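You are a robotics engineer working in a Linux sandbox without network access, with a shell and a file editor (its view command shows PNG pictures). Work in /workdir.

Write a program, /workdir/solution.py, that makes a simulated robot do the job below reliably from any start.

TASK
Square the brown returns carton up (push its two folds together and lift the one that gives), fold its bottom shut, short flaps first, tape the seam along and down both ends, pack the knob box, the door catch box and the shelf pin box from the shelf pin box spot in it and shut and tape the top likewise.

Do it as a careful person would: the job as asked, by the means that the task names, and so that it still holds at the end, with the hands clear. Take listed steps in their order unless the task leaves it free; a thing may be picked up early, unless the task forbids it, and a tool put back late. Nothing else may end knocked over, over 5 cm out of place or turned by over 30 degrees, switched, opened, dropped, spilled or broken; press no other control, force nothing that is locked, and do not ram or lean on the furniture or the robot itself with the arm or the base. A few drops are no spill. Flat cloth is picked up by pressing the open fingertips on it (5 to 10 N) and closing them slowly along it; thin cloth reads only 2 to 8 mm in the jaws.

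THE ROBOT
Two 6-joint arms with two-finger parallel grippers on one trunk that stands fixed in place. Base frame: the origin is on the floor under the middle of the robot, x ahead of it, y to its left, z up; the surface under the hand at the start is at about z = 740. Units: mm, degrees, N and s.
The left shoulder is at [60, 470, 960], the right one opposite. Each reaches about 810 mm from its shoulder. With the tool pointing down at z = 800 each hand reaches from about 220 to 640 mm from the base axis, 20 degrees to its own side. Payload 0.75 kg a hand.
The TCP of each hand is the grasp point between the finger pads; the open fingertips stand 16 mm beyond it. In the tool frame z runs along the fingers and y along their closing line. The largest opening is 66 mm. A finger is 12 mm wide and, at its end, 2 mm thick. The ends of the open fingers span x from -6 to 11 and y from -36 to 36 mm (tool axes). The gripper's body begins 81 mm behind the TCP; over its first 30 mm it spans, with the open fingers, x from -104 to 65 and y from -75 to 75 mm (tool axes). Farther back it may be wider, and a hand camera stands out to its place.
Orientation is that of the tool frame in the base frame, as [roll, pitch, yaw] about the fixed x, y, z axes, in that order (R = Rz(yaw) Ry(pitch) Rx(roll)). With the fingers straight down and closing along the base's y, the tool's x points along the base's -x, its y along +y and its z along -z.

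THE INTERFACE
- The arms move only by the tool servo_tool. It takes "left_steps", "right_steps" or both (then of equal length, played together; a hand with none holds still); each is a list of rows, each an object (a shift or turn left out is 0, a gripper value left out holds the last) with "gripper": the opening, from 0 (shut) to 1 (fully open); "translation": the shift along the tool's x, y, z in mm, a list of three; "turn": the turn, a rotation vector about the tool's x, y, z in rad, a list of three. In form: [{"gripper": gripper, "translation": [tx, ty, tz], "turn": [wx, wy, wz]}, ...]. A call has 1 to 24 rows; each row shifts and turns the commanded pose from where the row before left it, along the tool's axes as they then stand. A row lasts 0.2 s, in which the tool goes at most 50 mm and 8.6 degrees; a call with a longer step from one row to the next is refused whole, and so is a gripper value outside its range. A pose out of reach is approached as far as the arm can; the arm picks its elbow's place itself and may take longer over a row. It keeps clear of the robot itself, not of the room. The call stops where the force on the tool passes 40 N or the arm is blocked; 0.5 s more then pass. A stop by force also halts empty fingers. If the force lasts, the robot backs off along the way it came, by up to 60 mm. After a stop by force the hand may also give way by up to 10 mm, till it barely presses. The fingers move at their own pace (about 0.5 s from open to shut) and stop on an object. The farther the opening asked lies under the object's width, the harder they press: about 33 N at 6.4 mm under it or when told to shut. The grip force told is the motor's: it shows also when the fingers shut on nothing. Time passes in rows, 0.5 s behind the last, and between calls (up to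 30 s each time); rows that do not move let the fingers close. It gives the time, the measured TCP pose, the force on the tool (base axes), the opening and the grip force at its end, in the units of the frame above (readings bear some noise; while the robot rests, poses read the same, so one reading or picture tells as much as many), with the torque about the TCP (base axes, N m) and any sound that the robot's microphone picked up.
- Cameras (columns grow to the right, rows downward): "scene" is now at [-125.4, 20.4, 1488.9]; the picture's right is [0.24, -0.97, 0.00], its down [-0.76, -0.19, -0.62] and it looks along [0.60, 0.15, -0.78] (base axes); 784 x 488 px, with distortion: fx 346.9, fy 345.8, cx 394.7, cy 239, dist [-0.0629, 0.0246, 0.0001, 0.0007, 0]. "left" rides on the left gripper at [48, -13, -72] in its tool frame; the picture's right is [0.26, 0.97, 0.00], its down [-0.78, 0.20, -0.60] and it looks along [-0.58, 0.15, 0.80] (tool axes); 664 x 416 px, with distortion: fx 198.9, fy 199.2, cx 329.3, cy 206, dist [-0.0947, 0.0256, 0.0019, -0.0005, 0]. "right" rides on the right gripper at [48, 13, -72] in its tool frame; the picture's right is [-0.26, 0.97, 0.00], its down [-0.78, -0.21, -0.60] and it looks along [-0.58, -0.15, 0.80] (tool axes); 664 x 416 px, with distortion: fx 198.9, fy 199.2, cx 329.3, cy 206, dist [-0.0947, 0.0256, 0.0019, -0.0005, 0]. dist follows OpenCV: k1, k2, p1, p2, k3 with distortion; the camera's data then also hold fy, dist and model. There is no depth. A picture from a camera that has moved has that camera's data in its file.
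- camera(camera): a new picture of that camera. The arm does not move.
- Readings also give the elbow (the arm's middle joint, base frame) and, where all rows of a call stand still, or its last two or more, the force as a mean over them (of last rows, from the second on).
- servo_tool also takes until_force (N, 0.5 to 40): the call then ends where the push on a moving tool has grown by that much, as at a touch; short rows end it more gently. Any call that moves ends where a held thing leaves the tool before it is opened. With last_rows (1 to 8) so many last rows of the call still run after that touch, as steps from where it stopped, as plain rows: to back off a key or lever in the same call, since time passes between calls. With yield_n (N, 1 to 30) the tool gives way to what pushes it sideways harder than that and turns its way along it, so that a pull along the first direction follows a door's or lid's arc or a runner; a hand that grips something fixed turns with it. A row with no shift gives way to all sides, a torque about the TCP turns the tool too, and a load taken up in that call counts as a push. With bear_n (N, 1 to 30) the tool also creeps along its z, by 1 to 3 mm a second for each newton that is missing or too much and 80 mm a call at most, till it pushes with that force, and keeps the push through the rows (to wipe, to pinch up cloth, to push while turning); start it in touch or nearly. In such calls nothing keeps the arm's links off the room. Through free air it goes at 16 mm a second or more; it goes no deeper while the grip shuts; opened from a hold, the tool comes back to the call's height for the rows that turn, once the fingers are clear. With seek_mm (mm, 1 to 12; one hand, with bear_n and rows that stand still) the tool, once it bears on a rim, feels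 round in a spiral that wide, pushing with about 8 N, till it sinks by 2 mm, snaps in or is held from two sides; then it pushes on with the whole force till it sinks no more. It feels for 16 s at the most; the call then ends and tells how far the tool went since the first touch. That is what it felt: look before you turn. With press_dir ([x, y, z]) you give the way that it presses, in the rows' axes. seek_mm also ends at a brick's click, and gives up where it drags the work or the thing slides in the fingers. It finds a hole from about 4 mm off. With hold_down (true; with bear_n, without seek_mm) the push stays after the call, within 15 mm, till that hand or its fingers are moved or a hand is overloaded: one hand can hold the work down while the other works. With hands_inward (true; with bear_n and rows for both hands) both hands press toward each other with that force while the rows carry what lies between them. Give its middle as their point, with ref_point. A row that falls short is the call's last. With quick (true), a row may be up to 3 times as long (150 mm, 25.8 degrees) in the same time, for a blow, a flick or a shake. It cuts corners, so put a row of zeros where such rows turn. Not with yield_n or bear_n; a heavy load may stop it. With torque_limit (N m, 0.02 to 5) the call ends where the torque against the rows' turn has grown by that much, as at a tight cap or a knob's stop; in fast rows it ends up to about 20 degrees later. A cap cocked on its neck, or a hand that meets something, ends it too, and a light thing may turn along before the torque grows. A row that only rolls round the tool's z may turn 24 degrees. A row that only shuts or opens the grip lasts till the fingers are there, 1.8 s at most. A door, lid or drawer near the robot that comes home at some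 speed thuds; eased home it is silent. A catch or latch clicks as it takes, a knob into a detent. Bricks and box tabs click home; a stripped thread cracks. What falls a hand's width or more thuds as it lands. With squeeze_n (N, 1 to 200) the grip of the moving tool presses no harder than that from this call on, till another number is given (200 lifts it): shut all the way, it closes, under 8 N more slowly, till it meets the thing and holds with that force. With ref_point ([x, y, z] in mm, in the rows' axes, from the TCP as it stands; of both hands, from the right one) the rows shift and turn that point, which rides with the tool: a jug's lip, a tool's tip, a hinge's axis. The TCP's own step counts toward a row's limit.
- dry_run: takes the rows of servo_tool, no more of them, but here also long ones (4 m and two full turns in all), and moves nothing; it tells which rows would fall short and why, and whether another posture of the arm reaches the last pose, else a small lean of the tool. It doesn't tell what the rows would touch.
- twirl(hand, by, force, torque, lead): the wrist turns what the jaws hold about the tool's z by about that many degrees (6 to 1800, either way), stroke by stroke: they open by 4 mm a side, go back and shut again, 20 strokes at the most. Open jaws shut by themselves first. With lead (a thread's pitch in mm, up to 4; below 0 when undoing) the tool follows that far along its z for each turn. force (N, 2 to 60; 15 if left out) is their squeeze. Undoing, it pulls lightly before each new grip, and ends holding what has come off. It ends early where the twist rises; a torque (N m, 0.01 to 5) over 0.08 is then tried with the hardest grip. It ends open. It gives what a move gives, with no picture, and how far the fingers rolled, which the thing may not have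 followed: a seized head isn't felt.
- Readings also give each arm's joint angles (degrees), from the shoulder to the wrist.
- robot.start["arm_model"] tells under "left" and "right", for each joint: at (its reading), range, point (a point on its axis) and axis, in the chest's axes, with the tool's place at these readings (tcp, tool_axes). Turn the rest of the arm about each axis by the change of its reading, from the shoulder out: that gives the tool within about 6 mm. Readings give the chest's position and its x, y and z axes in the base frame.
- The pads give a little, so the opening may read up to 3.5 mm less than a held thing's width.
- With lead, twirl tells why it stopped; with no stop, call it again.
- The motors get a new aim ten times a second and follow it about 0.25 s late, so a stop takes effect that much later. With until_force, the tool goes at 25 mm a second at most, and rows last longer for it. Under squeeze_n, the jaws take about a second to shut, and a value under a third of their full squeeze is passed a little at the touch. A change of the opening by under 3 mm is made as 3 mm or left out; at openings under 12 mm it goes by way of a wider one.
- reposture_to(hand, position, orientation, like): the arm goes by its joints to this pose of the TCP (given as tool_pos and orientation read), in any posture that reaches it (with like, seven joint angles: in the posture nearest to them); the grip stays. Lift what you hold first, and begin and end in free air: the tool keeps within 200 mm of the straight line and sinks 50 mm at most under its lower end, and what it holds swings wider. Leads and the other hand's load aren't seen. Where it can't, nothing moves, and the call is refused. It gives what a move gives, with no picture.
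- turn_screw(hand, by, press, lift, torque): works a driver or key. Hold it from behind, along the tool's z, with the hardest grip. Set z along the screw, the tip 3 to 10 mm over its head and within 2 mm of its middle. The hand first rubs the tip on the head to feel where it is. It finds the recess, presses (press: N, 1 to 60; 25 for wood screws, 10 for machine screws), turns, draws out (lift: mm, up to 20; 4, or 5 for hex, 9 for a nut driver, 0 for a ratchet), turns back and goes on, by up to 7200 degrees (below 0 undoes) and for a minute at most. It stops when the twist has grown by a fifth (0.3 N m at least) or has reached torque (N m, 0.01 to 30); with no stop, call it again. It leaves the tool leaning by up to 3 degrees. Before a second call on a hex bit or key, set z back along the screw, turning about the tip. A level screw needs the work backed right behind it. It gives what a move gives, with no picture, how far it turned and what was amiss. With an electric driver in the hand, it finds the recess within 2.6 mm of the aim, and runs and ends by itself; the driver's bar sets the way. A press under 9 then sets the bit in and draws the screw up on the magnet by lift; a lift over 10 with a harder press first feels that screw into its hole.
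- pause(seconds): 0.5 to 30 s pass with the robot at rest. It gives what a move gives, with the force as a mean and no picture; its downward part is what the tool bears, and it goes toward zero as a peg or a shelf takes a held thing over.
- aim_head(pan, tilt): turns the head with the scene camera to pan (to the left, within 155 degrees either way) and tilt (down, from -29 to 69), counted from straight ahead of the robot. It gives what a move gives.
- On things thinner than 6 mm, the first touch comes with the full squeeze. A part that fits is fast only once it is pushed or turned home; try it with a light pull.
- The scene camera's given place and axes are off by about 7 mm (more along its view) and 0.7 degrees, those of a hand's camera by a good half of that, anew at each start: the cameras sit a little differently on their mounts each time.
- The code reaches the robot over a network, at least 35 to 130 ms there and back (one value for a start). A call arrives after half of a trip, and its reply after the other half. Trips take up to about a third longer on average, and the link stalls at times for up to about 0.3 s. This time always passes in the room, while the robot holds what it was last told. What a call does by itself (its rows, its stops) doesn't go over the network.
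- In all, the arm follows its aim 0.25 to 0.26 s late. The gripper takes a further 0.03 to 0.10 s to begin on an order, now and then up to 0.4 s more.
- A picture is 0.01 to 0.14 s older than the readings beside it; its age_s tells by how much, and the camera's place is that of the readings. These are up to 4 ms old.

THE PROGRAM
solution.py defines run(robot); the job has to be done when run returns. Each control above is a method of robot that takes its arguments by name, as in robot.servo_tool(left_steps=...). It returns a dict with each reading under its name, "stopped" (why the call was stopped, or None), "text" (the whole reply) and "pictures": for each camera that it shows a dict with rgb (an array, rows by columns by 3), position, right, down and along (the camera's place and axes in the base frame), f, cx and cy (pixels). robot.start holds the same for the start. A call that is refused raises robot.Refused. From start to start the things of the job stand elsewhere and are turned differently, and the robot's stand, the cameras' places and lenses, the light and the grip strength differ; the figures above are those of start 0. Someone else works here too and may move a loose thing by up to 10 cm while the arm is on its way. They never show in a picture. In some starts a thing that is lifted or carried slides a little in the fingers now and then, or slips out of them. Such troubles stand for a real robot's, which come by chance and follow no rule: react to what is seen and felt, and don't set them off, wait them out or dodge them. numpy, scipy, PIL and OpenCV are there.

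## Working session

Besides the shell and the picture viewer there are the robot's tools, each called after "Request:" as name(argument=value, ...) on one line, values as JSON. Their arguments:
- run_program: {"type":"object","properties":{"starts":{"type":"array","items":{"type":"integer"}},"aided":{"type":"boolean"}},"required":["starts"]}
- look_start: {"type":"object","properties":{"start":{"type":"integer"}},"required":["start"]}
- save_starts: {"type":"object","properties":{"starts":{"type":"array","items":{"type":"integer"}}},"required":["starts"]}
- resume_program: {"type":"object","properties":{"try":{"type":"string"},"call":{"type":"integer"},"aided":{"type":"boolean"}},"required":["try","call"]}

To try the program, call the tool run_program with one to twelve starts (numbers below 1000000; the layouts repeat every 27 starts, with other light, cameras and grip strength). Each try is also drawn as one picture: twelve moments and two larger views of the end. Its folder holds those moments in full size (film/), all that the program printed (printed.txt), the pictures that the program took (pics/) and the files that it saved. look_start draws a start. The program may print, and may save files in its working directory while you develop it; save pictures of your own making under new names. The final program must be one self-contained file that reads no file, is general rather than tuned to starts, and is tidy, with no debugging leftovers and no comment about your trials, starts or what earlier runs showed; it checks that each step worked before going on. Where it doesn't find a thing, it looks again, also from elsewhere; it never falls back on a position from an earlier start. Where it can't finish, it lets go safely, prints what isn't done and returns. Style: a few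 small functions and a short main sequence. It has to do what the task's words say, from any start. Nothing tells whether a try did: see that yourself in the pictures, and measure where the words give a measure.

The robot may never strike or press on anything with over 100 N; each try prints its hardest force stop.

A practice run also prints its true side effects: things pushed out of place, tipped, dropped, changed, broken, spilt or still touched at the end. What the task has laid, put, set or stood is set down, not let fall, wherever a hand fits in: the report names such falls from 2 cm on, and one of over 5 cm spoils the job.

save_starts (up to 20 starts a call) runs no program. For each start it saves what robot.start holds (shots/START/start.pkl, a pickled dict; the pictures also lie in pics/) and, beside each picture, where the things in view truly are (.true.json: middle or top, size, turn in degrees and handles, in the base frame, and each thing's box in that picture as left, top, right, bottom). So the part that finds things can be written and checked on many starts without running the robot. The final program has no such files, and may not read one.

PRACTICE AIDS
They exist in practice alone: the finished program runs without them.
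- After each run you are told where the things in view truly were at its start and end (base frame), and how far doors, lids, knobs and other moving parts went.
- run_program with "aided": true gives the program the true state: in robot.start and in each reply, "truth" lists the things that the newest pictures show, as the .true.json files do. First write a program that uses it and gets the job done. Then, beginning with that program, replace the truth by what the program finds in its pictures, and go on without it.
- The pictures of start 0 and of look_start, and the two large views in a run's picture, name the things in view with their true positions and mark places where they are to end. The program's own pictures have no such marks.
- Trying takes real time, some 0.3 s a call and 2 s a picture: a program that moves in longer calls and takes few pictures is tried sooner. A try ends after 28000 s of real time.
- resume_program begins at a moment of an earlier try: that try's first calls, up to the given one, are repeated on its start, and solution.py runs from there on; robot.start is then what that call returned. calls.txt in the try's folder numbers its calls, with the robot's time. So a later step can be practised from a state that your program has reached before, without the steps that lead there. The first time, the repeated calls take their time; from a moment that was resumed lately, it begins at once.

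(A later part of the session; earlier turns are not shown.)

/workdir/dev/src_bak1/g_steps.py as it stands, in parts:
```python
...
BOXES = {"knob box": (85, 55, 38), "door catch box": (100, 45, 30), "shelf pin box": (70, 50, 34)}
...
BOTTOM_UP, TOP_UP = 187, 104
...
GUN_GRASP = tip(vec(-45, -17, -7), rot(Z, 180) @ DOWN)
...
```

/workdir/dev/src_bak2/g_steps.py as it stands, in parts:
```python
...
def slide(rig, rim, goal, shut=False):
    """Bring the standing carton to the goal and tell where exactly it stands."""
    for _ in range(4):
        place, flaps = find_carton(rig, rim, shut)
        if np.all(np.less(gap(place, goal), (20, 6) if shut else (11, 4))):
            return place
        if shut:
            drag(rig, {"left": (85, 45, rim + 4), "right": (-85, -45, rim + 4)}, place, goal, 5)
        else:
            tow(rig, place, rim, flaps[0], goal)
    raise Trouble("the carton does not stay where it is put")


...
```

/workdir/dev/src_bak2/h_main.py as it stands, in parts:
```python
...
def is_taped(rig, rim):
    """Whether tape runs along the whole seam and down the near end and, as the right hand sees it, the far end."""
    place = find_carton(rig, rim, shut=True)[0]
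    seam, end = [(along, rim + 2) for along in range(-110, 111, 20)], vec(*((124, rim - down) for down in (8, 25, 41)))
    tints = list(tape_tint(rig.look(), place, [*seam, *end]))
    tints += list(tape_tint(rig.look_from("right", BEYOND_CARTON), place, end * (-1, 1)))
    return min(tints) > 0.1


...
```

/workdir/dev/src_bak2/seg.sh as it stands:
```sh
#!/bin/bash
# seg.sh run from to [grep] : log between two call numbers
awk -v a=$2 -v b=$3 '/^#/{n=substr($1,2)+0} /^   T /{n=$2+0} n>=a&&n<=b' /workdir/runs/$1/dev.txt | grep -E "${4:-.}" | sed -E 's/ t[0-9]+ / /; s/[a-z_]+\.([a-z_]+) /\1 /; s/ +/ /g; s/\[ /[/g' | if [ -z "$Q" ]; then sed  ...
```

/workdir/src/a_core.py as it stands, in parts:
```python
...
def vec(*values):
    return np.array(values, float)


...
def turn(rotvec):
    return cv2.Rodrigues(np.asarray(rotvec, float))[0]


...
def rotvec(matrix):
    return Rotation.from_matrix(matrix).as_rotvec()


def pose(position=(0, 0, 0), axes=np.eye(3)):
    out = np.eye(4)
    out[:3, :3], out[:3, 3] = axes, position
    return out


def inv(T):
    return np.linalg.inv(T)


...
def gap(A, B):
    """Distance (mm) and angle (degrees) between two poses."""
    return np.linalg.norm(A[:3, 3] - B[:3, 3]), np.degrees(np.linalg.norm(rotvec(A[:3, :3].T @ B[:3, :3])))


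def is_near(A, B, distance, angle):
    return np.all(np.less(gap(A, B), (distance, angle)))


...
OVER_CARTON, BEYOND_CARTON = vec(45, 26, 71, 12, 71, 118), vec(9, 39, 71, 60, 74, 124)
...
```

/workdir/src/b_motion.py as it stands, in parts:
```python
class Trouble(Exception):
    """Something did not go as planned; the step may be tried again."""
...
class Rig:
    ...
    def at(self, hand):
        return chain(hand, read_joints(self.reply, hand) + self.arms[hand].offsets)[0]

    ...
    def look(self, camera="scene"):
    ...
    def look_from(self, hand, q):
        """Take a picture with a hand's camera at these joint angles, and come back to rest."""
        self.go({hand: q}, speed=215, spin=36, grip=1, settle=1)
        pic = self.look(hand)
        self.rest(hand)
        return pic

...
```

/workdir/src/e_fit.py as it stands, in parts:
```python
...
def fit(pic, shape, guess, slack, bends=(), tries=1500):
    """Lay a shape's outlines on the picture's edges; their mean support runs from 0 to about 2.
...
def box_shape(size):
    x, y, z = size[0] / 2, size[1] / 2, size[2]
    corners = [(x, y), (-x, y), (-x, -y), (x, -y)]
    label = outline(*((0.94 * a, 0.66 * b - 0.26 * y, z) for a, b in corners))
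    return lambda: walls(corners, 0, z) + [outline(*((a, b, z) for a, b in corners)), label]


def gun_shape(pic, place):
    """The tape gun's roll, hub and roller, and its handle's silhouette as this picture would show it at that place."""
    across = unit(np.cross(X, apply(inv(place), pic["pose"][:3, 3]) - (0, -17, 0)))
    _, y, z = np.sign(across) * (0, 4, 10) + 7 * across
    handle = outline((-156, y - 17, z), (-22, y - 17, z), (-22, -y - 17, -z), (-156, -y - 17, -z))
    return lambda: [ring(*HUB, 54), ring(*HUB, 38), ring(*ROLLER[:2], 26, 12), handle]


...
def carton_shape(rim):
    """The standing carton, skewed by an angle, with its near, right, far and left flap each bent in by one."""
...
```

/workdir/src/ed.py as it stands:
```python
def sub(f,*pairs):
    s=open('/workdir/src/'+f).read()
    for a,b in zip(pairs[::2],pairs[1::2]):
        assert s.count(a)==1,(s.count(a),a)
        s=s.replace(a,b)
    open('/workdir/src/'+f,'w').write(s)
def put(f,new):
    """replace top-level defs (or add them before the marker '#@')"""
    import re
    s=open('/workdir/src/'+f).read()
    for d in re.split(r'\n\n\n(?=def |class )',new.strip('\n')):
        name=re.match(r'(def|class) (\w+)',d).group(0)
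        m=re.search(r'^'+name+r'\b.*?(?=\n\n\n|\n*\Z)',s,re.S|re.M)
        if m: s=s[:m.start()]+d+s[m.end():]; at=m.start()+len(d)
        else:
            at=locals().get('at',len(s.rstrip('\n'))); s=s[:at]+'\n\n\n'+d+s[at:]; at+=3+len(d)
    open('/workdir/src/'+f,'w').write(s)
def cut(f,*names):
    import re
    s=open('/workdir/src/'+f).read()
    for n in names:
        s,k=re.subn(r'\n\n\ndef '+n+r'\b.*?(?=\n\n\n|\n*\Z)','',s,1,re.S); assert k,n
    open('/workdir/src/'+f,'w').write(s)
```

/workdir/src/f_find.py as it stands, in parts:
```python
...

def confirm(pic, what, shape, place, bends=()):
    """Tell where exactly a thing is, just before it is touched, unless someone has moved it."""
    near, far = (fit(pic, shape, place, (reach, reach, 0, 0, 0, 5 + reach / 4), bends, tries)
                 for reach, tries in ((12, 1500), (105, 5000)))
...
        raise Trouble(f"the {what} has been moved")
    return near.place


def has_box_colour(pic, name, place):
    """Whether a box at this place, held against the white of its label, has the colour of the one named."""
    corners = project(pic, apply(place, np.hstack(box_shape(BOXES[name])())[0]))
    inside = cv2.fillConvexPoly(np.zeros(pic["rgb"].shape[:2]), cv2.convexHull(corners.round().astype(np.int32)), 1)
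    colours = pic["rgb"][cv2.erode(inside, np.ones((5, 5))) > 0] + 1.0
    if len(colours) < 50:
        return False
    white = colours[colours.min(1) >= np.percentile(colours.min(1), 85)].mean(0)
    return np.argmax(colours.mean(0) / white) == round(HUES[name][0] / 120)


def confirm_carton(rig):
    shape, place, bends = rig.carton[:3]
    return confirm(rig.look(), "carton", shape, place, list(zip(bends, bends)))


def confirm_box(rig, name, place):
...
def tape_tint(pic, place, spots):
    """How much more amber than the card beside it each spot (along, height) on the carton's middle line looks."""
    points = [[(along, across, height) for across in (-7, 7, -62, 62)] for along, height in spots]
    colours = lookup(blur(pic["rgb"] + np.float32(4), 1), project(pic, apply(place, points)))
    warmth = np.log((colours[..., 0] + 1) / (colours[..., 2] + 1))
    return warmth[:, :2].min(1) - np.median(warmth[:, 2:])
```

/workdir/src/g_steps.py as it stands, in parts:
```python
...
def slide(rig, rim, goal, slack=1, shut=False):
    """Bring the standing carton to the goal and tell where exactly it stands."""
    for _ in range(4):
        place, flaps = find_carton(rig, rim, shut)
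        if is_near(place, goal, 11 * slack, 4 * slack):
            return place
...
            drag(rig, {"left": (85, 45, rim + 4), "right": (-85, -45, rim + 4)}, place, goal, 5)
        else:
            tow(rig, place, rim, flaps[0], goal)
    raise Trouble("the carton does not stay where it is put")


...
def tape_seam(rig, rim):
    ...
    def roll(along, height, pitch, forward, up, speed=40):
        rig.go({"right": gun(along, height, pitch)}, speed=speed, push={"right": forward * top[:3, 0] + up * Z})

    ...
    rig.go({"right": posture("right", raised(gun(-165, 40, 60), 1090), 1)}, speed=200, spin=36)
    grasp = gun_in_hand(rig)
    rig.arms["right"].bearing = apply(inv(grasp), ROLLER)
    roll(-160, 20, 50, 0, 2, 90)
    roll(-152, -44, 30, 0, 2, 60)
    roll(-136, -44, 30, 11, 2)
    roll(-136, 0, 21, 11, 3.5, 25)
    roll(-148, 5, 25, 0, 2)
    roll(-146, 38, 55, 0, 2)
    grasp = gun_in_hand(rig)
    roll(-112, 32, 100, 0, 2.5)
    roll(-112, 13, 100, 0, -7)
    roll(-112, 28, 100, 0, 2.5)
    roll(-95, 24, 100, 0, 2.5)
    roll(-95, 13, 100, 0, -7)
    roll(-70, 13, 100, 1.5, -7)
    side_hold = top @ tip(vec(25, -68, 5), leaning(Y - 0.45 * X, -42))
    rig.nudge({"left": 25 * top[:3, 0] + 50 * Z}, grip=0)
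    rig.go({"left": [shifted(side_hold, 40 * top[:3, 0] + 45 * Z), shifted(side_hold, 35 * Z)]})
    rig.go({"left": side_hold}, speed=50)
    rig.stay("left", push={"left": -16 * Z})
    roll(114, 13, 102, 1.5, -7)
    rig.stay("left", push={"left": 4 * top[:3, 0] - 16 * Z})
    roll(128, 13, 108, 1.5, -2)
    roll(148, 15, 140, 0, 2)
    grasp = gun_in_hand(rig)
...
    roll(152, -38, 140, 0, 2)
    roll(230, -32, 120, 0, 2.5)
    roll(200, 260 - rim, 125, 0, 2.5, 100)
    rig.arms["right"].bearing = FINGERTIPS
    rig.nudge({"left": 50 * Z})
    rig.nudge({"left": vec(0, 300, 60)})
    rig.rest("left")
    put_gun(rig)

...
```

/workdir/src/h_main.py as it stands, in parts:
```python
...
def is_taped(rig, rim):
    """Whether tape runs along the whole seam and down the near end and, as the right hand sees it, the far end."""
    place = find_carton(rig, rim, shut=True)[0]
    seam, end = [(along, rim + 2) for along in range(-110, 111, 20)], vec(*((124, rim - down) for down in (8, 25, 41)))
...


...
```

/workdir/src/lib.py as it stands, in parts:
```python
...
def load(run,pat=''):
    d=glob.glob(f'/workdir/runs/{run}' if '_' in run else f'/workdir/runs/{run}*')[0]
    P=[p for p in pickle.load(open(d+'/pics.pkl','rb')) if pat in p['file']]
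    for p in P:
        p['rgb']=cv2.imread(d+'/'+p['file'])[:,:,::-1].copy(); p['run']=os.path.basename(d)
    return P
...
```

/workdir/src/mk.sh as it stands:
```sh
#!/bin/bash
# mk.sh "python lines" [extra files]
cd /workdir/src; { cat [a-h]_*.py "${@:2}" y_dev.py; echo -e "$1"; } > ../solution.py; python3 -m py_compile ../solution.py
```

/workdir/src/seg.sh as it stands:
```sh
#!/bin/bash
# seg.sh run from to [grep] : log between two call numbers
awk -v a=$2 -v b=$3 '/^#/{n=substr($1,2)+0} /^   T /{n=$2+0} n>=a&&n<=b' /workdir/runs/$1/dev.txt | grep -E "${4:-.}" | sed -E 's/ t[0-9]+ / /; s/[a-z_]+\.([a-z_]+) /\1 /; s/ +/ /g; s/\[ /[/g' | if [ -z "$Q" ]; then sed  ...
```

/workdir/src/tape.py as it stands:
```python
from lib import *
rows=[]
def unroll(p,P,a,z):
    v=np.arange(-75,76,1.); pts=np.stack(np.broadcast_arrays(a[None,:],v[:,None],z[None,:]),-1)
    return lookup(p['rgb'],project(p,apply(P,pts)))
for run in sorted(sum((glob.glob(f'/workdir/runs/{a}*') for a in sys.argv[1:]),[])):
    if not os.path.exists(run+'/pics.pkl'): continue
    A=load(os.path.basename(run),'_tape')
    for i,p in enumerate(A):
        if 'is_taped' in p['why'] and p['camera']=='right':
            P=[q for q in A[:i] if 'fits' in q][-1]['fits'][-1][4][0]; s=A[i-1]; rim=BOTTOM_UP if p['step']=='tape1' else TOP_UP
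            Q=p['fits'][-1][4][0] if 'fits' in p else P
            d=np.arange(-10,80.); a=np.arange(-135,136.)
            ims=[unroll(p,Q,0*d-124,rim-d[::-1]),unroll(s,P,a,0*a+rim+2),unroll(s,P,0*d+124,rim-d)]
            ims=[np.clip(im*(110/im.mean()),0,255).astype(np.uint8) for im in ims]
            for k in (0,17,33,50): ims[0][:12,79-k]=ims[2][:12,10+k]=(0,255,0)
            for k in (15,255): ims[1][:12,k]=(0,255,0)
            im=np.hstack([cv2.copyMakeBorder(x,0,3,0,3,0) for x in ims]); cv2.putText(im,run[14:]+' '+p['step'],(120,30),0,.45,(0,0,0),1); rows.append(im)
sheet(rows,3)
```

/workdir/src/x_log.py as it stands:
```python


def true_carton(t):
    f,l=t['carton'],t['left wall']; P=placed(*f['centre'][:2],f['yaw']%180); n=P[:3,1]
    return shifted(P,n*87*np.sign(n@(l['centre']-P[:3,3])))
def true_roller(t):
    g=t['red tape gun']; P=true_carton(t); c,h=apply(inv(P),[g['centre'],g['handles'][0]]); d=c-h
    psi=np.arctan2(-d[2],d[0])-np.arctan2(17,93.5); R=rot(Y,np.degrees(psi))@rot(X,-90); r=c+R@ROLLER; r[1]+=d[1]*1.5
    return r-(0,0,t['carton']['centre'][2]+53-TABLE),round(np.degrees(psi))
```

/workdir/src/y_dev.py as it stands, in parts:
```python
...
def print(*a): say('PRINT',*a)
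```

View /workdir/pics/m.png

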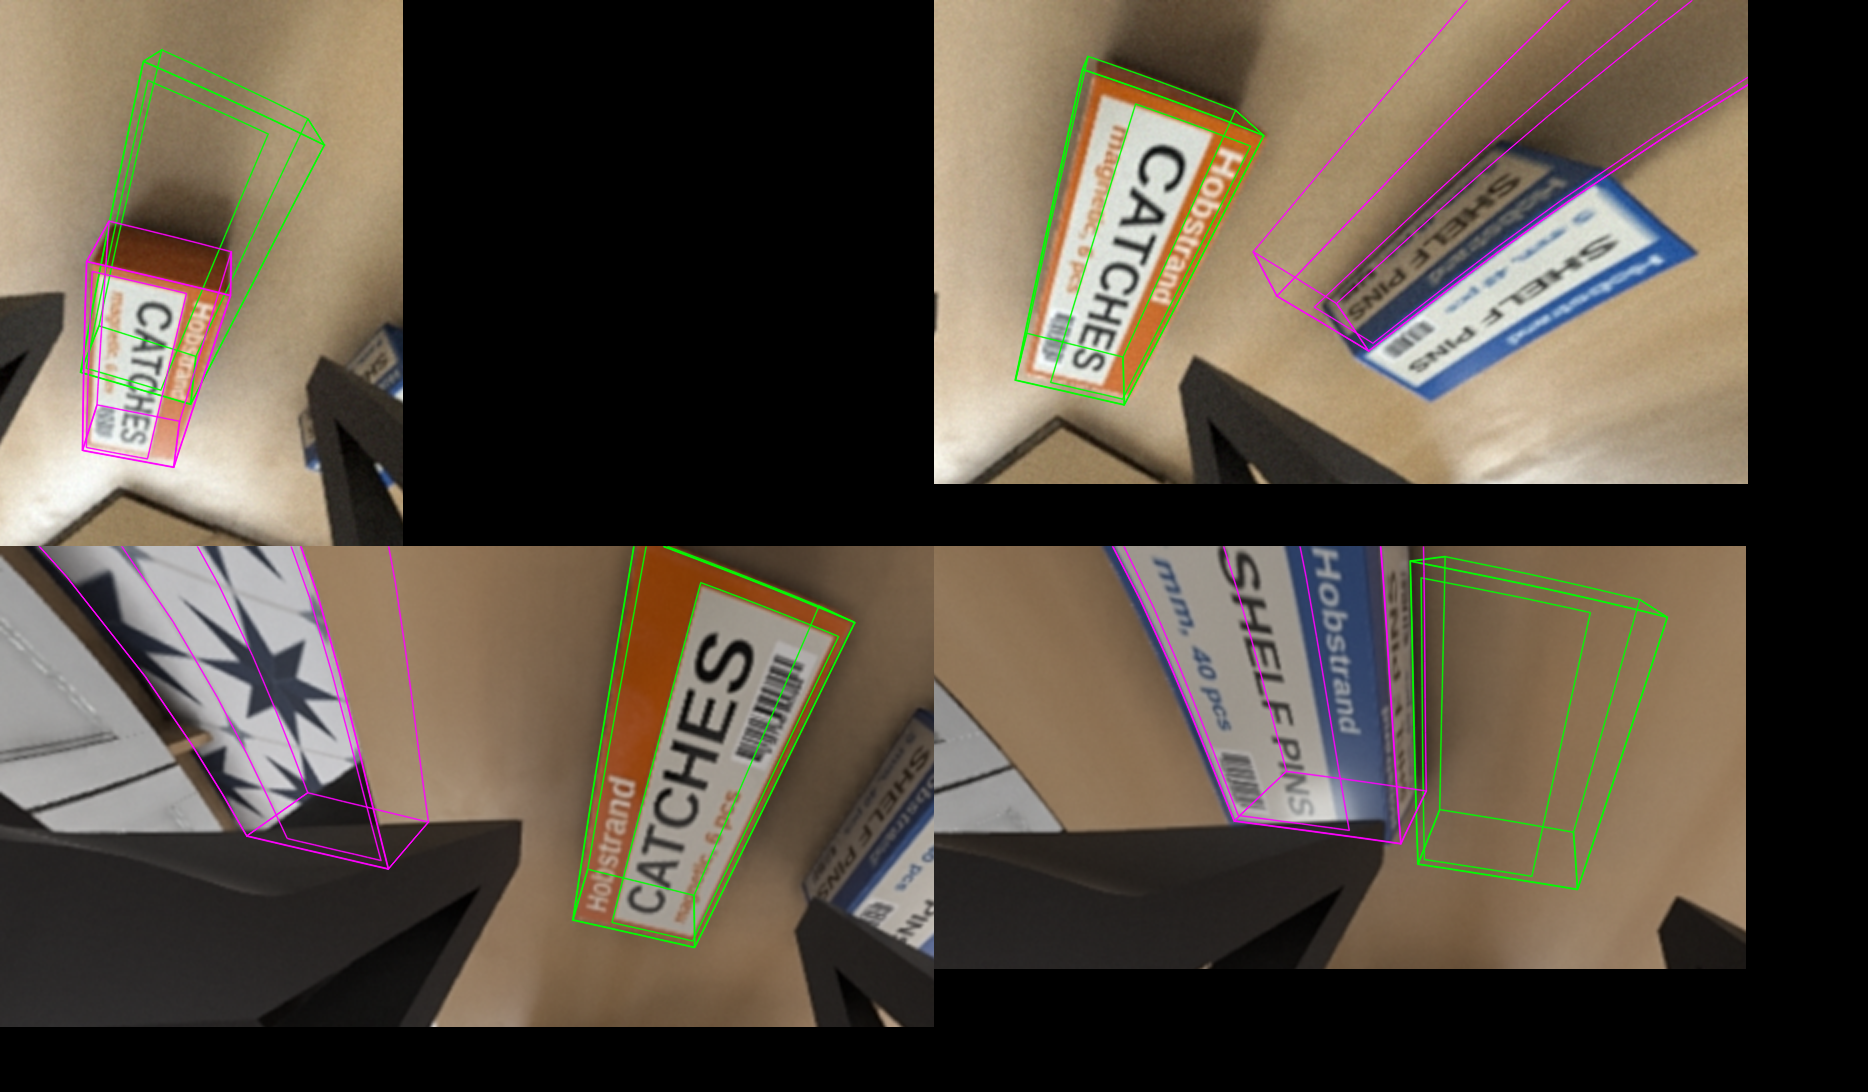

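```bash
cd /workdir/src; cat > z1.py <<'E'
from ed import *
put('f_find.py','''
def confirm(pic, what, shape, place, bends=()):
    """Tell where exactly a thing is, just before it is touched, unless someone has moved it."""
    near, far = (fit(pic, shape, place, (reach, reach, 0, 0, 0, 5 + reach / 4), bends, tries)
                 for reach, tries in ((12, 1500), (105, 5000)))
    if near.support < 0.5 or far.support > 1.22 * near.support and not is_near(far.place, place, 14, 8):
        raise Trouble(f"the {what} has been moved")
    return near.place


def confirm_box(rig, name, place):
    return confirm(rig.look("left"), name, box_shape(BOXES[name]), place)


def gun_in_hand(rig):
    """The hand's pose in the frame of the gun that it holds, which may have slid and turned between the pads."""
    pic, place = rig.look("right"), rig.at("right") @ inv(GUN_GRASP)
    found = fit(pic, gun_shape(pic, place), place, (25, 3, 15, 2, 15, 1), tries=4000)
    for reach in (5, 3, 1.5):
        found = fit(pic, gun_shape(pic, found.place), found.place, reach * vec(1, 1, 1, 0.5, 1, 0.2), tries=3000)
    if found.support < 0.6:
        raise Trouble("the tape gun is not in the hand")
    slip = inv(place) @ found.place
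    return inv(pose(slip[:3, 3] * (1, 0, 1), turn(rotvec(slip[:3, :3]) * Y))) @ GUN_GRASP
''')
sub('g_steps.py','''    roll(-146, 38, 55, 0, 2)
''','''    roll(-146, 38, 55, 0, 2)
    grasp = gun_in_hand(rig)
''','''    roll(148, 15, 140, 0, 2)
    roll(150, -2, 164, 0, 2)
    roll(139, -2, 164, -11, 2)
    roll(139, -38, 154, -11, 0, 25)
''','''    roll(148, 15, 140, 0, 2)
    grasp = gun_in_hand(rig)
    roll(150, 2, 164, 0, 2)
    roll(139, 4, 164, -11, 2)
    roll(139, -34, 154, -11, 0, 25)
''','''        if shut:
            drag''','''        if flaps[0] > 68:
            drag''')
sub('h_main.py','''    tints = list(tape_tint(rig.look(), place, [*seam, *end]))
    tints += list(tape_tint(rig.look_from("right", BEYOND_CARTON), place, end * (-1, 1)))
    return min(tints) > 0.1
''','''    near, far = rig.look(), rig.look_from("right", BEYOND_CARTON)
    return all(tape_tint(pic, place, spots).min() > least
               for pic, spots, least in ((near, seam, 0.12), (near, end, 0.25), (far, end * (-1, 1), 0.25)))
''')
E
./py z1.py; cat > t1.py <<'E'
from lib import *
for run in ('054_start0','054_start7','054_start26','054_start15','050_start19'):
    A=load(run,'_tape')
    for i,p in enumerate(A):
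        if 'is_taped' in p['why'] and p['camera']=='right':
            P=[q for q in A[:i] if 'fits' in q][-1]['fits'][-1][4][0]; s=A[i-1]; rim=BOTTOM_UP if p['step']=='tape1' else TOP_UP
            seam, end = [(along, rim + 2) for along in range(-110, 111, 20)], vec(*((124, rim - down) for down in (8, 25, 41)))
            f=fit(s,carton_shape(rim),P,(15,15,0,0,0,5),[(-10, 10)] + [(-45, 72), (-8, 98)] * 2,3000)
            print(run,p['step'],*[(100*tape_tint(q,P,sp)).astype(int) for q,sp in ((s,seam),(s,end),(p,end*(-1,1)))],f.bends.round(),np.round(gap(P,f.place)))
E
./py t1.py; grep -h -A3 '== tape' /workdir/runs/054*/dev.txt | grep 'fit' | sed -E 's/ +/ /g' | cut -c1-100
```

```text
054_start0 tape1 [35 45 50 56 59 63 66 68 69 70 70 71] [57 60 55] [76 77 83] [ 2.  9. 43. 72. 98.] [1. 0.]
054_start0 tape2 [59 65 66 67 69 69 70 72 70 72 71 70] [7 0 9] [88 86 85] [-2. 15. 42. 72. 86.] [0. 0.]
054_start7 tape1 [25 35 42 48 53 58 64 65 68 69 68 70] [49 44 42] [85 84 86] [ 1.  9. 43. 72. 98.] [1. 0.]
054_start7 tape2 [47 53 57 59 61 65 68 69 68 70 71 70] [36 32 35] [89 90 90] [-1. 14. 41. 71. 90.] [1. 0.]
054_start26 tape1 [26 33 37 42 44 48 51 51 56 58 58 60] [46 44 43] [81 83 83] [ 0. 11. 87. 72. 90.] [1. 0.]
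054_start26 tape2 [42 45 50 51 53 54 56 57 58 60 61 62] [32 34 31] [88 87 86] [-2. 15. 40. 72. 91.] [0. 0.]
054_start15 tape1 [-3 -3 -4 -3 -2 -2 -2 -2 -2 -2 -4 13] [-1  1  1] [0 1 0] [-2. 53. 93. 56. 88.] [1. 0.]
050_start19 tape1 [31 39 44 49 55 59 63 65 67 70 70 70] [41 39 39] [80 81 84] [ 2. 12. 86. 72. 90.] [1. 0.]
 fit find_carton.fit_carton [413 -79 740] 129.5 [ 3 53 98 57 95] d50/20 s736 q1.40
 fit tape_seam.find_gun [ 420 -510 769] -13.7 [] d86/24 s281 q1.50
 fit find_carton.fit_carton [410 -82 740] 131.1 [-1 52 97 57 82] d52/21 s828 q1.59
 fit tape_seam.find_gun [ 416 -498 769] 1.5 [] d83/8 s337 q1.64
 fit find_carton.fit_carton [411 -80 740] 129.9 [ 2 60 94 56 88] d51/20 s940 q1.53
 fit tape_seam.find_gun [ 557 -583 769] 14.6 [] d82/5 s352 q1.71
 fit find_carton.fit_carton [409 -78 740] 130.1 [ 1 57 94 56 93] d48/20 s892 q1.34
 fit tape_seam.find_gun [ 500 -448 769] 1.5 [] d80/8 s460 q1.79
 fit find_carton.fit_carton [410 -81 740] 129.6 [-1 51 97 56 88] d51/20 s891 q1.41
 fit tape_seam.find_gun [ 493 -440 769] 11.3 [] d33/1 s504 q1.88
 fit find_carton.fit_carton [408 -81 740] 129.5 [ 2 53 97 56 94] d51/20 s958 q1.52
 fit tape_seam.find_gun [ 509 -461 769] 24.9 [] d81/15 s372 q1.65
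 fit find_carton.fit_carton [407 -82 740] 129.7 [-2 56 95 56 92] d52/20 s891 q1.54
 fit tape_seam.find_gun [ 506 -460 769] 26.9 [] d77/17 s383 q1.68
 fit find_carton.fit_carton [413 -82 740] 129.3 [ 0 59 96 56 87] d53/19 s716 q1.34
 fit tape_seam.find_gun [ 471 -496 769] 10.6 [] d81/1 s357 q1.71
 fit find_carton.fit_carton [411 -82 740] 130.3 [-1 59 93 56 95] d52/20 s713 q1.41
 fit tape_seam.find_gun [ 467 -497 769] 11.6 [] d82/2 s375 q1.76
```

```bash
cd /workdir/src; cat > z1.py <<'E'
from ed import *
sub('g_steps.py','if flaps[0] > 68:','if max(flaps[::2]) > 68:')
sub('h_main.py','((near, seam, 0.12), (near, end, 0.25), (far, end * (-1, 1), 0.25))','((near, seam, 0.1), (near, end, 0.18), (far, end * (-1, 1), 0.3))')
E
./py z1.py; grep -n "has_box_colour\|likely" [a-h]_*.py; ./mk.sh "FILM={'roll':24}; LIMIT=3" x_log.py; ./smoke.py
```

```text
f_find.py:83:def has_box_colour(pic, name, place):
h_main.py:55:    return found.support > 0.7 if name in rig.packed else found.support > 1.2 and has_box_colour(pic, name, found.place)
square_up trouble the carton does not stay where it is put
smoke ok
```

Request:
run_program(starts=[2,15,1,3,4,6], aided=true)

```text
start 2: the program ran to its end; ended at 1244 s after 515 calls; force stops 0; side effects: none; picture: runs/055_start2/film.png
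truly, at the start (base frame, mm): knob box middle [330.0, 104.0, 759.0], turned -105.0 degrees; brown returns carton inside top [446.0, -164.0, 828.0], turned -116.0 degrees; door catch box middle [437.0, 172.0, 755.0], turned -91.0 degrees; shelf pin box middle [538.0, 114.0, 757.0], turned -101.0 degrees; brown returns carton back bottom flap middle [327.0, -294.0, 752.0], turned to 0.0 degrees (shut 90.0, open 0.0); brown returns carton front bottom flap middle [402.0, -142.0, 742.0], turned to 0.0 degrees (shut 90.0, open 0.0); brown returns carton left bottom flap middle [421.0, -112.0, 749.0], turned to 0.0 degrees (shut 90.0, open 0.0); brown returns carton back wall middle [411.0, -336.0, 752.0], turned to 178.0 degrees (shut 90.0, open 0.0); brown returns carton left wall middle [502.0, -152.0, 749.0], turned to 2.0 degrees (shut 90.0, open 0.0); brown returns carton back top flap middle [495.0, -377.0, 752.0], turned to 0.0 degrees (shut 90.0, open 0.0); brown returns carton front top flap middle [570.0, -225.0, 742.0], turned to 0.0 degrees (shut 90.0, open 0.0); brown returns carton left top flap middle [582.0, -192.0, 749.0], turned to 0.0 degrees (shut 90.0, open 0.0)
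truly, at the end (base frame, mm): brown returns carton middle [475.0, -16.0, 792.0], turned -50.0 degrees; knob box middle [439.0, -54.0, 766.0], turned -50.0 degrees; brown returns carton inside top [408.0, -72.0, 748.0], turned -50.0 degrees; door catch box middle [381.0, -97.0, 762.0], turned -50.0 degrees; shelf pin box middle [431.0, -57.0, 802.0], turned 39.0 degrees; red tape gun middle [458.0, -567.0, 769.0], turned -2.0 degrees
truly, parts that move: brown returns carton back bottom flap turns from 90 (shut) to 0 (open) degrees: 0 at the start, 0 to 90.3 on the way, 90 at the end; brown returns carton front bottom flap turns from 90 (shut) to 0 (open) degrees: 0 at the start, 0 to 90.3 on the way, 90 at the end; brown returns carton left bottom flap turns from 90 (shut) to 0 (open) degrees: 0 at the start, 0 to 146.5 on the way, 89.7 at the end; brown returns carton back wall turns from 90 (shut) to 0 (open) degrees: 178 at the start, 45 to 178 on the way, 89.9 at the end; brown returns carton left wall turns from 90 (shut) to 0 (open) degrees: 2 at the start, 2 to 135 on the way, 90.1 at the end; brown returns carton back top flap turns from 90 (shut) to 0 (open) degrees: 0 at the start, -58.9 to 90.3 on the way, 90.2 at the end; brown returns carton front top flap turns from 90 (shut) to 0 (open) degrees: 0 at the start, -54.3 to 90.3 on the way, 90.3 at the end; brown returns carton left top flap turns from 90 (shut) to 0 (open) degrees: 0 at the start, 0 to 144.9 on the way, 90 at the end

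start 15: the program ran to its end; ended at 1357 s after 589 calls; force stops 0; side effects: none; picture: runs/055_start15/film.png
truly, at the start (base frame, mm): brown returns carton middle [463.0, -71.0, 742.0], turned -81.0 degrees; knob box middle [396.0, 165.0, 759.0], turned -78.0 degrees; brown returns carton inside top [418.0, -78.0, 828.0], turned -81.0 degrees; door catch box middle [519.0, 165.0, 755.0], turned -113.0 degrees; shelf pin box middle [617.0, 92.0, 757.0], turned -57.0 degrees; brown returns carton left wall middle [457.0, -36.0, 749.0], turned to 2.0 degrees (shut 90.0, open 0.0); brown returns carton left bottom flap middle [368.0, -51.0, 749.0], turned to 0.0 degrees (shut 90.0, open 0.0); brown returns carton left top flap middle [546.0, -22.0, 749.0], turned to 0.0 degrees (shut 90.0, open 0.0); brown returns carton front bottom flap middle [370.0, -86.0, 742.0], turned to 0.0 degrees (shut 90.0, open 0.0); brown returns carton back bottom flap middle [397.0, -254.0, 752.0], turned to 0.0 degrees (shut 90.0, open 0.0); brown returns carton front top flap middle [555.0, -56.0, 742.0], turned to 0.0 degrees (shut 90.0, open 0.0); brown returns carton back wall middle [490.0, -239.0, 752.0], turned to 178.0 degrees (shut 90.0, open 0.0); brown returns carton back top flap middle [582.0, -224.0, 752.0], turned to 0.0 degrees (shut 90.0, open 0.0)
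truly, at the end (base frame, mm): brown returns carton middle [466.0, -12.0, 792.0], turned -50.0 degrees; knob box middle [432.0, -43.0, 766.0], turned -54.0 degrees; brown returns carton inside top [400.0, -68.0, 748.0], turned -50.0 degrees; door catch box middle [374.0, -93.0, 762.0], turned -51.0 degrees; shelf pin box middle [421.0, -54.0, 802.0], turned 39.0 degrees; red tape gun middle [541.0, -581.0, 769.0], turned 17.0 degrees
truly, parts that move: brown returns carton left wall turns from 90 (shut) to 0 (open) degrees: 2 at the start, 2 to 135 on the way, 88.2 at the end; brown returns carton left bottom flap turns from 90 (shut) to 0 (open) degrees: 0 at the start, 0 to 147.1 on the way, 89.7 at the end; brown returns carton left top flap turns from 90 (shut) to 0 (open) degrees: 0 at the start, 0 to 149.4 on the way, 90.7 at the end; brown returns carton front bottom flap turns from 90 (shut) to 0 (open) degrees: 0 at the start, 0 to 90.3 on the way, 90 at the end; brown returns carton back bottom flap turns from 90 (shut) to 0 (open) degrees: 0 at the start, 0 to 90.3 on the way, 90 at the end; brown returns carton front top flap turns from 90 (shut) to 0 (open) degrees: 0 at the start, -57.6 to 90.3 on the way, 90.3 at the end; brown returns carton back wall turns from 90 (shut) to 0 (open) degrees: 178 at the start, 45 to 178 on the way, 91.8 at the end; brown returns carton back top flap turns from 90 (shut) to 0 (open) degrees: 0 at the start, -62.7 to 90.3 on the way, 90.2 at the end

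start 1: the program ran to its end; ended at 1240 s after 512 calls; force stops 0; side effects: none; picture: runs/055_start1/film.png
truly, at the start (base frame, mm): knob box middle [323.0, 171.0, 759.0], turned -83.0 degrees; brown returns carton inside top [434.0, -126.0, 828.0], turned -110.0 degrees; door catch box middle [410.0, 150.0, 755.0], turned -95.0 degrees; shelf pin box middle [520.0, 120.0, 757.0], turned -81.0 degrees; brown returns carton front bottom flap middle [388.0, -110.0, 742.0], turned to 0.0 degrees (shut 90.0, open 0.0); brown returns carton left bottom flap middle [403.0, -78.0, 749.0], turned to 0.0 degrees (shut 90.0, open 0.0); brown returns carton left wall middle [488.0, -108.0, 749.0], turned to 2.0 degrees (shut 90.0, open 0.0); brown returns carton back bottom flap middle [330.0, -269.0, 752.0], turned to 0.0 degrees (shut 90.0, open 0.0); brown returns carton back wall middle [419.0, -301.0, 752.0], turned to 178.0 degrees (shut 90.0, open 0.0); brown returns carton left top flap middle [572.0, -138.0, 749.0], turned to 0.0 degrees (shut 90.0, open 0.0); brown returns carton front top flap middle [564.0, -173.0, 742.0], turned to 0.0 degrees (shut 90.0, open 0.0); brown returns carton back top flap middle [507.0, -333.0, 752.0], turned to 0.0 degrees (shut 90.0, open 0.0); carton leaflet middle [780.0, -190.0, 873.0], turned -90.0 degrees; red tape gun middle [420.0, -550.0, 769.0], turned 10.0 degrees
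truly, at the end (base frame, mm): brown returns carton middle [470.0, -19.0, 792.0], turned -50.0 degrees; knob box middle [431.0, -53.0, 766.0], turned -53.0 degrees; brown returns carton inside top [404.0, -76.0, 748.0], turned -50.0 degrees; door catch box middle [383.0, -109.0, 762.0], turned -50.0 degrees; shelf pin box middle [421.0, -63.0, 802.0], turned 39.0 degrees; red tape gun middle [419.0, -547.0, 769.0], turned 14.0 degrees
truly, parts that move: brown returns carton front bottom flap turns from 90 (shut) to 0 (open) degrees: 0 at the start, 0 to 90.3 on the way, 90 at the end; brown returns carton left bottom flap turns from 90 (shut) to 0 (open) degrees: 0 at the start, 0 to 145.3 on the way, 89.7 at the end; brown returns carton left wall turns from 90 (shut) to 0 (open) degrees: 2 at the start, 2 to 135 on the way, 88.1 at the end; brown returns carton back bottom flap turns from 90 (shut) to 0 (open) degrees: 0 at the start, 0 to 90.3 on the way, 90 at the end; brown returns carton back wall turns from 90 (shut) to 0 (open) degrees: 178 at the start, 45 to 178 on the way, 91.9 at the end; brown returns carton left top flap turns from 90 (shut) to 0 (open) degrees: 0 at the start, 0 to 149.5 on the way, 90.7 at the end; brown returns carton front top flap turns from 90 (shut) to 0 (open) degrees: 0 at the start, -57.2 to 90.3 on the way, 90.3 at the end; brown returns carton back top flap turns from 90 (shut) to 0 (open) degrees: 0 at the start, -62.9 to 90.3 on the way, 90.3 at the end

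start 3: the program ran to its end; ended at 1274 s after 542 calls; force stops 0; side effects: none; picture: runs/055_start3/film.png
truly, at the start (base frame, mm): knob box middle [317.0, 114.0, 759.0], turned 155.0 degrees; brown returns carton inside top [372.0, -111.0, 828.0], turned -108.0 degrees; door catch box middle [428.0, 171.0, 755.0], turned 90.0 degrees; shelf pin box middle [537.0, 96.0, 757.0], turned -47.0 degrees; brown returns carton back wall middle [361.0, -286.0, 752.0], turned to 178.0 degrees (shut 90.0, open 0.0); brown returns carton back bottom flap middle [271.0, -257.0, 752.0], turned to 0.0 degrees (shut 90.0, open 0.0); brown returns carton left wall middle [425.0, -92.0, 749.0], turned to 2.0 degrees (shut 90.0, open 0.0); brown returns carton front bottom flap middle [325.0, -96.0, 742.0], turned to 0.0 degrees (shut 90.0, open 0.0); brown returns carton left bottom flap middle [340.0, -64.0, 749.0], turned to 0.0 degrees (shut 90.0, open 0.0); brown returns carton back top flap middle [450.0, -316.0, 752.0], turned to 0.0 degrees (shut 90.0, open 0.0); brown returns carton front top flap middle [503.0, -155.0, 742.0], turned to 0.0 degrees (shut 90.0, open 0.0); brown returns carton left top flap middle [510.0, -120.0, 749.0], turned to 0.0 degrees (shut 90.0, open 0.0); red tape gun middle [455.0, -532.0, 769.0], turned -7.0 degrees; carton leaflet middle [781.0, -248.0, 873.0], turned -101.0 degrees
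truly, at the end (base frame, mm): brown returns carton middle [478.0, -26.0, 792.0], turned -51.0 degrees; knob box middle [441.0, -58.0, 766.0], turned 126.0 degrees; brown returns carton inside top [410.0, -81.0, 748.0], turned -51.0 degrees; door catch box middle [387.0, -109.0, 762.0], turned 130.0 degrees; shelf pin box middle [430.0, -68.0, 802.0], turned 39.0 degrees; red tape gun middle [451.0, -525.0, 769.0], turned -1.0 degrees
truly, parts that move: brown returns carton back wall turns from 90 (shut) to 0 (open) degrees: 178 at the start, 45 to 178 on the way, 91.6 at the end; brown returns carton back bottom flap turns from 90 (shut) to 0 (open) degrees: 0 at the start, 0 to 90.3 on the way, 90 at the end; brown returns carton left wall turns from 90 (shut) to 0 (open) degrees: 2 at the start, 2 to 135 on the way, 88.4 at the end; brown returns carton front bottom flap turns from 90 (shut) to 0 (open) degrees: 0 at the start, 0 to 90.3 on the way, 90 at the end; brown returns carton left bottom flap turns from 90 (shut) to 0 (open) degrees: 0 at the start, 0 to 144.8 on the way, 89.7 at the end; brown returns carton back top flap turns from 90 (shut) to 0 (open) degrees: 0 at the start, -59.5 to 90.3 on the way, 90.2 at the end; brown returns carton front top flap turns from 90 (shut) to 0 (open) degrees: 0 at the start, -59 to 90.3 on the way, 90.3 at the end; brown returns carton left top flap turns from 90 (shut) to 0 (open) degrees: 0 at the start, 0 to 144.8 on the way, 90 at the end

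start 4: the program ran to its end; ended at 905 s after 393 calls; force stops 0; side effects: none; picture: runs/055_start4/film.png
truly, at the start (base frame, mm): knob box middle [319.0, 132.0, 759.0], turned 3.0 degrees; brown returns carton inside top [415.0, -55.0, 828.0], turned -90.0 degrees; door catch box middle [468.0, 162.0, 755.0], turned -86.0 degrees; shelf pin box middle [570.0, 170.0, 757.0], turned -81.0 degrees; brown returns carton front bottom flap middle [366.0, -55.0, 742.0], turned to 0.0 degrees (shut 90.0, open 0.0); brown returns carton left bottom flap middle [370.0, -20.0, 749.0], turned to 0.0 degrees (shut 90.0, open 0.0); brown returns carton back bottom flap middle [366.0, -225.0, 752.0], turned to 0.0 degrees (shut 90.0, open 0.0); brown returns carton left wall middle [460.0, -20.0, 749.0], turned to 2.0 degrees (shut 90.0, open 0.0); brown returns carton right bottom flap middle [370.0, -260.0, 745.0], turned to -0.0 degrees (shut 90.0, open 0.0); brown returns carton back wall middle [460.0, -225.0, 752.0], turned to 178.0 degrees (shut 90.0, open 0.0); brown returns carton left top flap middle [550.0, -20.0, 749.0], turned to 0.0 degrees (shut 90.0, open 0.0); brown returns carton front top flap middle [554.0, -55.0, 742.0], turned to 0.0 degrees (shut 90.0, open 0.0); brown returns carton back top flap middle [554.0, -225.0, 752.0], turned to 0.0 degrees (shut 90.0, open 0.0)
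truly, at the end (base frame, mm): brown returns carton middle [493.0, 0.0, 792.0], turned -96.0 degrees; knob box middle [440.0, 5.0, 766.0], turned -92.0 degrees; brown returns carton inside top [407.0, 9.0, 748.0], turned -96.0 degrees; door catch box middle [546.0, 356.0, 762.0], turned -90.0 degrees; shelf pin box middle [460.0, 355.0, 757.0], turned -90.0 degrees; brown returns carton left top flap middle [418.0, 128.0, 882.0], turned to -0.9 degrees (shut 90.0, open 0.0); brown returns carton left wall middle [418.0, 127.0, 792.0], turned to 87.9 degrees (shut 90.0, open 0.0)
truly, parts that move: brown returns carton front bottom flap turns from 90 (shut) to 0 (open) degrees: 0 at the start, 0 to 90.3 on the way, 90.2 at the end; brown returns carton left bottom flap turns from 90 (shut) to 0 (open) degrees: 0 at the start, -0.5 to 150.1 on the way, 89.9 at the end; brown returns carton back bottom flap turns from 90 (shut) to 0 (open) degrees: 0 at the start, 0 to 90.3 on the way, 90.2 at the end; brown returns carton left wall turns from 90 (shut) to 0 (open) degrees: 2 at the start, 2 to 135 on the way, 87.9 at the end; brown returns carton right bottom flap turns from 90 (shut) to 0 (open) degrees: -0 at the start, -0 to 149.5 on the way, 89.9 at the end; brown returns carton back wall turns from 90 (shut) to 0 (open) degrees: 178 at the start, 45 to 178 on the way, 92.1 at the end; brown returns carton left top flap turns from 90 (shut) to 0 (open) degrees: 0 at the start, -1 to 0 on the way, -0.9 at the end; brown returns carton front top flap turns from 90 (shut) to 0 (open) degrees: 0 at the start, -62.5 to 2.7 on the way, -35.4 at the end

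start 6: the program ran to its end; ended at 891 s after 428 calls; force stops 0; side effects: none; picture: runs/055_start6/film.png
truly, at the start (base frame, mm): brown returns carton middle [464.0, -76.0, 742.0], turned -91.0 degrees; knob box middle [309.0, 188.0, 759.0], turned -96.0 degrees; brown returns carton inside top [419.0, -75.0, 828.0], turned -91.0 degrees; door catch box middle [426.0, 208.0, 755.0], turned 109.0 degrees; shelf pin box middle [527.0, 229.0, 757.0], turned -102.0 degrees; brown returns carton front bottom flap middle [370.0, -75.0, 742.0], turned to 0.0 degrees (shut 90.0, open 0.0); brown returns carton left bottom flap middle [374.0, -40.0, 749.0], turned to 0.0 degrees (shut 90.0, open 0.0); brown returns carton back bottom flap middle [368.0, -245.0, 752.0], turned to 0.0 degrees (shut 90.0, open 0.0); brown returns carton left wall middle [464.0, -41.0, 749.0], turned to 2.0 degrees (shut 90.0, open 0.0); brown returns carton back wall middle [462.0, -246.0, 752.0], turned to 178.0 degrees (shut 90.0, open 0.0); brown returns carton left top flap middle [554.0, -41.0, 749.0], turned to 0.0 degrees (shut 90.0, open 0.0); brown returns carton front top flap middle [558.0, -77.0, 742.0], turned to 0.0 degrees (shut 90.0, open 0.0); brown returns carton back top flap middle [556.0, -246.0, 752.0], turned to 0.0 degrees (shut 90.0, open 0.0); red tape gun middle [437.0, -449.0, 769.0], turned 21.0 degrees
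truly, at the end (base frame, mm): brown returns carton middle [344.0, -133.0, 876.0], turned -50.0 degrees; knob box middle [381.0, 357.0, 759.0], turned -90.0 degrees; brown returns carton inside top [410.0, -76.0, 921.0], turned -50.0 degrees; door catch box middle [550.0, 359.0, 755.0], turned 90.0 degrees; shelf pin box middle [466.0, 360.0, 757.0], turned -89.0 degrees; red tape gun middle [442.0, -446.0, 769.0], turned 24.0 degrees
truly, parts that move: brown returns carton front bottom flap turns from 90 (shut) to 0 (open) degrees: 0 at the start, 0 to 90.3 on the way, 90.3 at the end; brown returns carton left bottom flap turns from 90 (shut) to 0 (open) degrees: 0 at the start, 0 to 145.2 on the way, 90 at the end; brown returns carton back bottom flap turns from 90 (shut) to 0 (open) degrees: 0 at the start, 0 to 90.3 on the way, 90.3 at the end; brown returns carton left wall turns from 90 (shut) to 0 (open) degrees: 2 at the start, 2 to 135 on the way, 88.5 at the end; brown returns carton back wall turns from 90 (shut) to 0 (open) degrees: 178 at the start, 45 to 178 on the way, 91.5 at the end; brown returns carton left top flap turns from 90 (shut) to 0 (open) degrees: 0 at the start, 0 to 0 on the way, 0 at the end; brown returns carton front top flap turns from 90 (shut) to 0 (open) degrees: 0 at the start, 0 to 3.9 on the way, 1 at the end; brown returns carton back top flap turns from 90 (shut) to 0 (open) degrees: 0 at the start, -1.9 to 1 on the way, 0 at the end
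```

```bash
cd /workdir/src; cat > tr.sh <<'E'
#!/bin/bash
# tr.sh run : troubles of all its starts
for d in /workdir/runs/$1*/; do echo "--- $(basename $d) $(grep '^==' $d/dev.txt | awk '{printf "%s:%s ",substr($2,1,6),$5}')"; grep -E 'TROUBLE|CHECK.*False|EXC|!! [0-9]+ ([a-zA-Z]| .*reach)' $d/dev.txt | sed -E 's/ +/ /g' | cut -c1-${W:-150}; echo "tints $(grep tint $d/dev.txt | tr -d '[]' | awk '{m=999;for(i=2;i<=NF;i++)if($i<m)m=$i;printf "%s%s ",(NF>6?"|":""),m}')"; done
E
./tr.sh 055
```

```text
--- 055_start1 survey:0 clear:31 square:92 stand:132 short1:144 long1:154 tape1:174 flip:260 splay:290 pack1:300 pack2:346 pack3:365 short2:384 long2:404 tape2:425 finish: 
 !! 308 stopped in row 4 (left hand): the held thing left the tool; the commanded pose is now the measured one {}
TROUBLE 308 stopped in row 4 (left hand): the held thing left the tool; the commanded pose is now the measured one ['pack', 'pick_box', 'nudge', 'go',
CHECK pack1 False
tints |24 47 79 |48 52 86 
--- 055_start15 survey:0 clear:31 square:102 stand:142 short1:154 long1:164 tape1:184 flip:269 splay:291 pack1:301 pack2:320 pack3:339 short2:387 long2:397 tape2:418 finish: 
 !! 348 stopped in row 4 (left hand): the held thing left the tool; the commanded pose is now the measured one {}
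TROUBLE 348 stopped in row 4 (left hand): the held thing left the tool; the commanded pose is now the measured one ['pack', 'nudge', 'go', 'play', 'pl
CHECK pack3 False
CHECK tape2 False
tints |30 45 84 |47 0 |48 41 90 
--- 055_start2 survey:0 clear:31 square:92 stand:172 short1:184 long1:194 tape1:214 flip:300 splay:330 pack1:340 pack2:359 pack3:378 short2:397 long2:407 tape2:428 finish: 
tints |27 39 79 |55 41 86 
--- 055_start3 survey:0 clear:31 square:92 stand:172 short1:184 long1:194 tape1:214 flip:300 splay:330 pack1:340 pack2:359 pack3:395 short2:414 long2:434 tape2:455 finish: 
TROUBLE 364 the door catch box has been moved ['pack', 'pick_box', 'confirm_box', 'confirm']
CHECK pack2 False
tints |48 49 78 |67 39 84 
--- 055_start4 survey:0 clear:31 square:92 stand:156 short1:168 long1:178 tape1:198 flip:282 splay:312 pack1:322 pack2:341 
 !! 273 stopped in row 6 (right hand): the held thing left the tool; the commanded pose is now the measured one {'heard': 'thud'}
TROUBLE 273 stopped in row 6 (right hand): the held thing left the tool; the commanded pose is now the measured one ['tape_seam', 'put_gun', 'go', 'pl
TROUBLE 346 the door catch box has been moved ['pack', 'pick_box', 'confirm_box', 'confirm']
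CHECK pack2 False
TROUBLE 363 the door catch box has been moved ['pack', 'pick_box', 'confirm_box', 'confirm']
CHECK pack2 False
TROUBLE 380 the door catch box has been moved ['pack', 'pick_box', 'confirm_box', 'confirm']
CHECK pack2 False
EXC Abort('pack the door catch box') [('run', 1330), ('DO', 1349), ('attempt', 1237), ('st', 1342)]
tints |18 50 82 
--- 055_start6 survey:0 clear:31 square:82 stand:122 short1:134 long1:144 tape1:164 
CHECK tape1 False
CHECK tape1 False
CHECK tape1 False
EXC Abort('tape the bottom') [('run', 1330), ('DO', 1349), ('attempt', 1237), ('st', 1342)]
tints |6 |9 |6 
```

```bash
cd /workdir/src; ./seg.sh 055_start4 266 284 | cut -c1-130; echo; grep -E ' T .*doo' /workdir/runs/055_start4/dev.txt | sed -E 's/^ *T ([0-9]+).*(doo[^ ]*).*/\1 \2/' | tr '\n' ' '; echo; ./seg.sh 055_start4 341 366 'fit|TROU' | cut -c1-110; ./py tape.py 055
```

```text
 T 266 red[263,115,1127]-55/89
 roller [209.7 -2.3 51. ] 120
#267 nudge l p[451 -7 994] e[0 -3 -3] a1 F[-2 1 -6] g0.0 L10.3
#268 nudge l p[449 296 1056] e[-2 1 -1] a0 F[14 -2 2] g0.0 L7.2
#269 rest l p[369 470 1077] e[-2 0 5] a0 F[8 -1 4] g0.0 L3.2
#271 put_gun r p[579 -557 1292] e[2 4 2] a3 F[-9 2 -8] g21.8 L6.1
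#272 anchor r p[566 -561 1152] e[1 -2 -1] a1 F[0 -2 -1] g21.8 L6.0
#273 put_gun r p[575 -535 1143] e[17 -33 9] a85 F[1 0 2] g0.0 L6.2
 !! 273 stopped in row 6 (right hand): the held thing left the tool; the commanded pose is now the measured one {'heard': 'thud'}
TROUBLE 273 stopped in row 6 (right hand): the held thing left the tool; the commanded pose is now the measured one ['tape_seam', 
PRINT tape the bottom: stopped in row 6 (right hand): the held thing left the tool; the commanded pose is now the measured one
#274 rest l p[373 471 1070] e[2 1 -2] a1 F[-8 1 -4] g0.0 L3.4
#275 anchor l p[373 470 1070] e[2 0 -2] a0 F[-5 0 -5] g0.0 L3.4
#276 rest r p[339 -602 1072] e[-3 -1 -1] a1 F[7 -3 1] g0.0 L3.3
#277 anchor r p[337 -602 1073] e[-5 -1 0] a1 F[4 -3 1] g0.0 L3.3
 T 278 car[339,-128,876]-51/90
 fit fit_carton [412 -75 740] 129.4 [1 90 90 90 90] d46/19 s825 q1.48
#280 look_from r p[565 -221 946] e[2 1 2] a0 F[-11 -2 0] g66.0 L9.4
#282 rest r p[344 -602 1075] e[2 0 2] a0 F[7 -3 4] g66.0 L3.3
 tint [18 25 31 37 42 46 51 53 55 58 57 61]
 tint [50 56 53]
 tint [83 82 86]
CHECK tape1 True
== flip at call 282 cpu 168
 fit find_turned_carton [411 -75 858] 129.0 [-1 5 0 3] d45/19 s1120 q1.51
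 fit find_turned_carton [406 -87 828] 128.9 [6 -3 -5 3] d57/19 s597 q1.07
 fit find_turned_carton [413 -76 811] 129.1 [-1 3 1 0] d47/19 s631 q1.03
 fit find_turned_carton [441 -66 828] 128.9 [0 7 -7 -5] d51/19 s596 q1.11
 fit fit_carton [412 -75 740] 129.4 [2 90 90 90 90] d46/19 s807 q1.46

3 doo[468,162,755]-86/0 62 doo[546,356,762]-90/90 
 fit is_packed [438 7 751] -91.9 [] d35/92 s403 q1.83
 fit fit_carton [407 9 740] 84.1 [-2 -31 -2 -45 1] d39/26 s1422 q1.72
 fit find_box [554 361 740] 90.8 [] d34/91 s173 q1.26
 fit confirm [551 351 740] 90.5 [] d10/0 s124 q0.70
 fit confirm [451 341 740] 90.1 [] d105/1 s608 q0.97
TROUBLE 346 the door catch box has been moved ['pack', 'pick_box', 'confirm_box', 'confirm']
 fit is_packed [303 60 788] -95.8 [] d56/96 s137 q0.86
 fit fit_carton [407 8 740] 84.5 [-2 -31 0 -39 1] d38/26 s1381 q1.71
 fit find_box [554 362 740] 91.0 [] d34/91 s172 q1.25
 fit confirm [551 351 740] 90.3 [] d11/1 s132 q0.72
 fit confirm [451 341 740] 89.7 [] d105/1 s582 q0.97
TROUBLE 363 the door catch box has been moved ['pack', 'pick_box', 'confirm_box', 'confirm']
```

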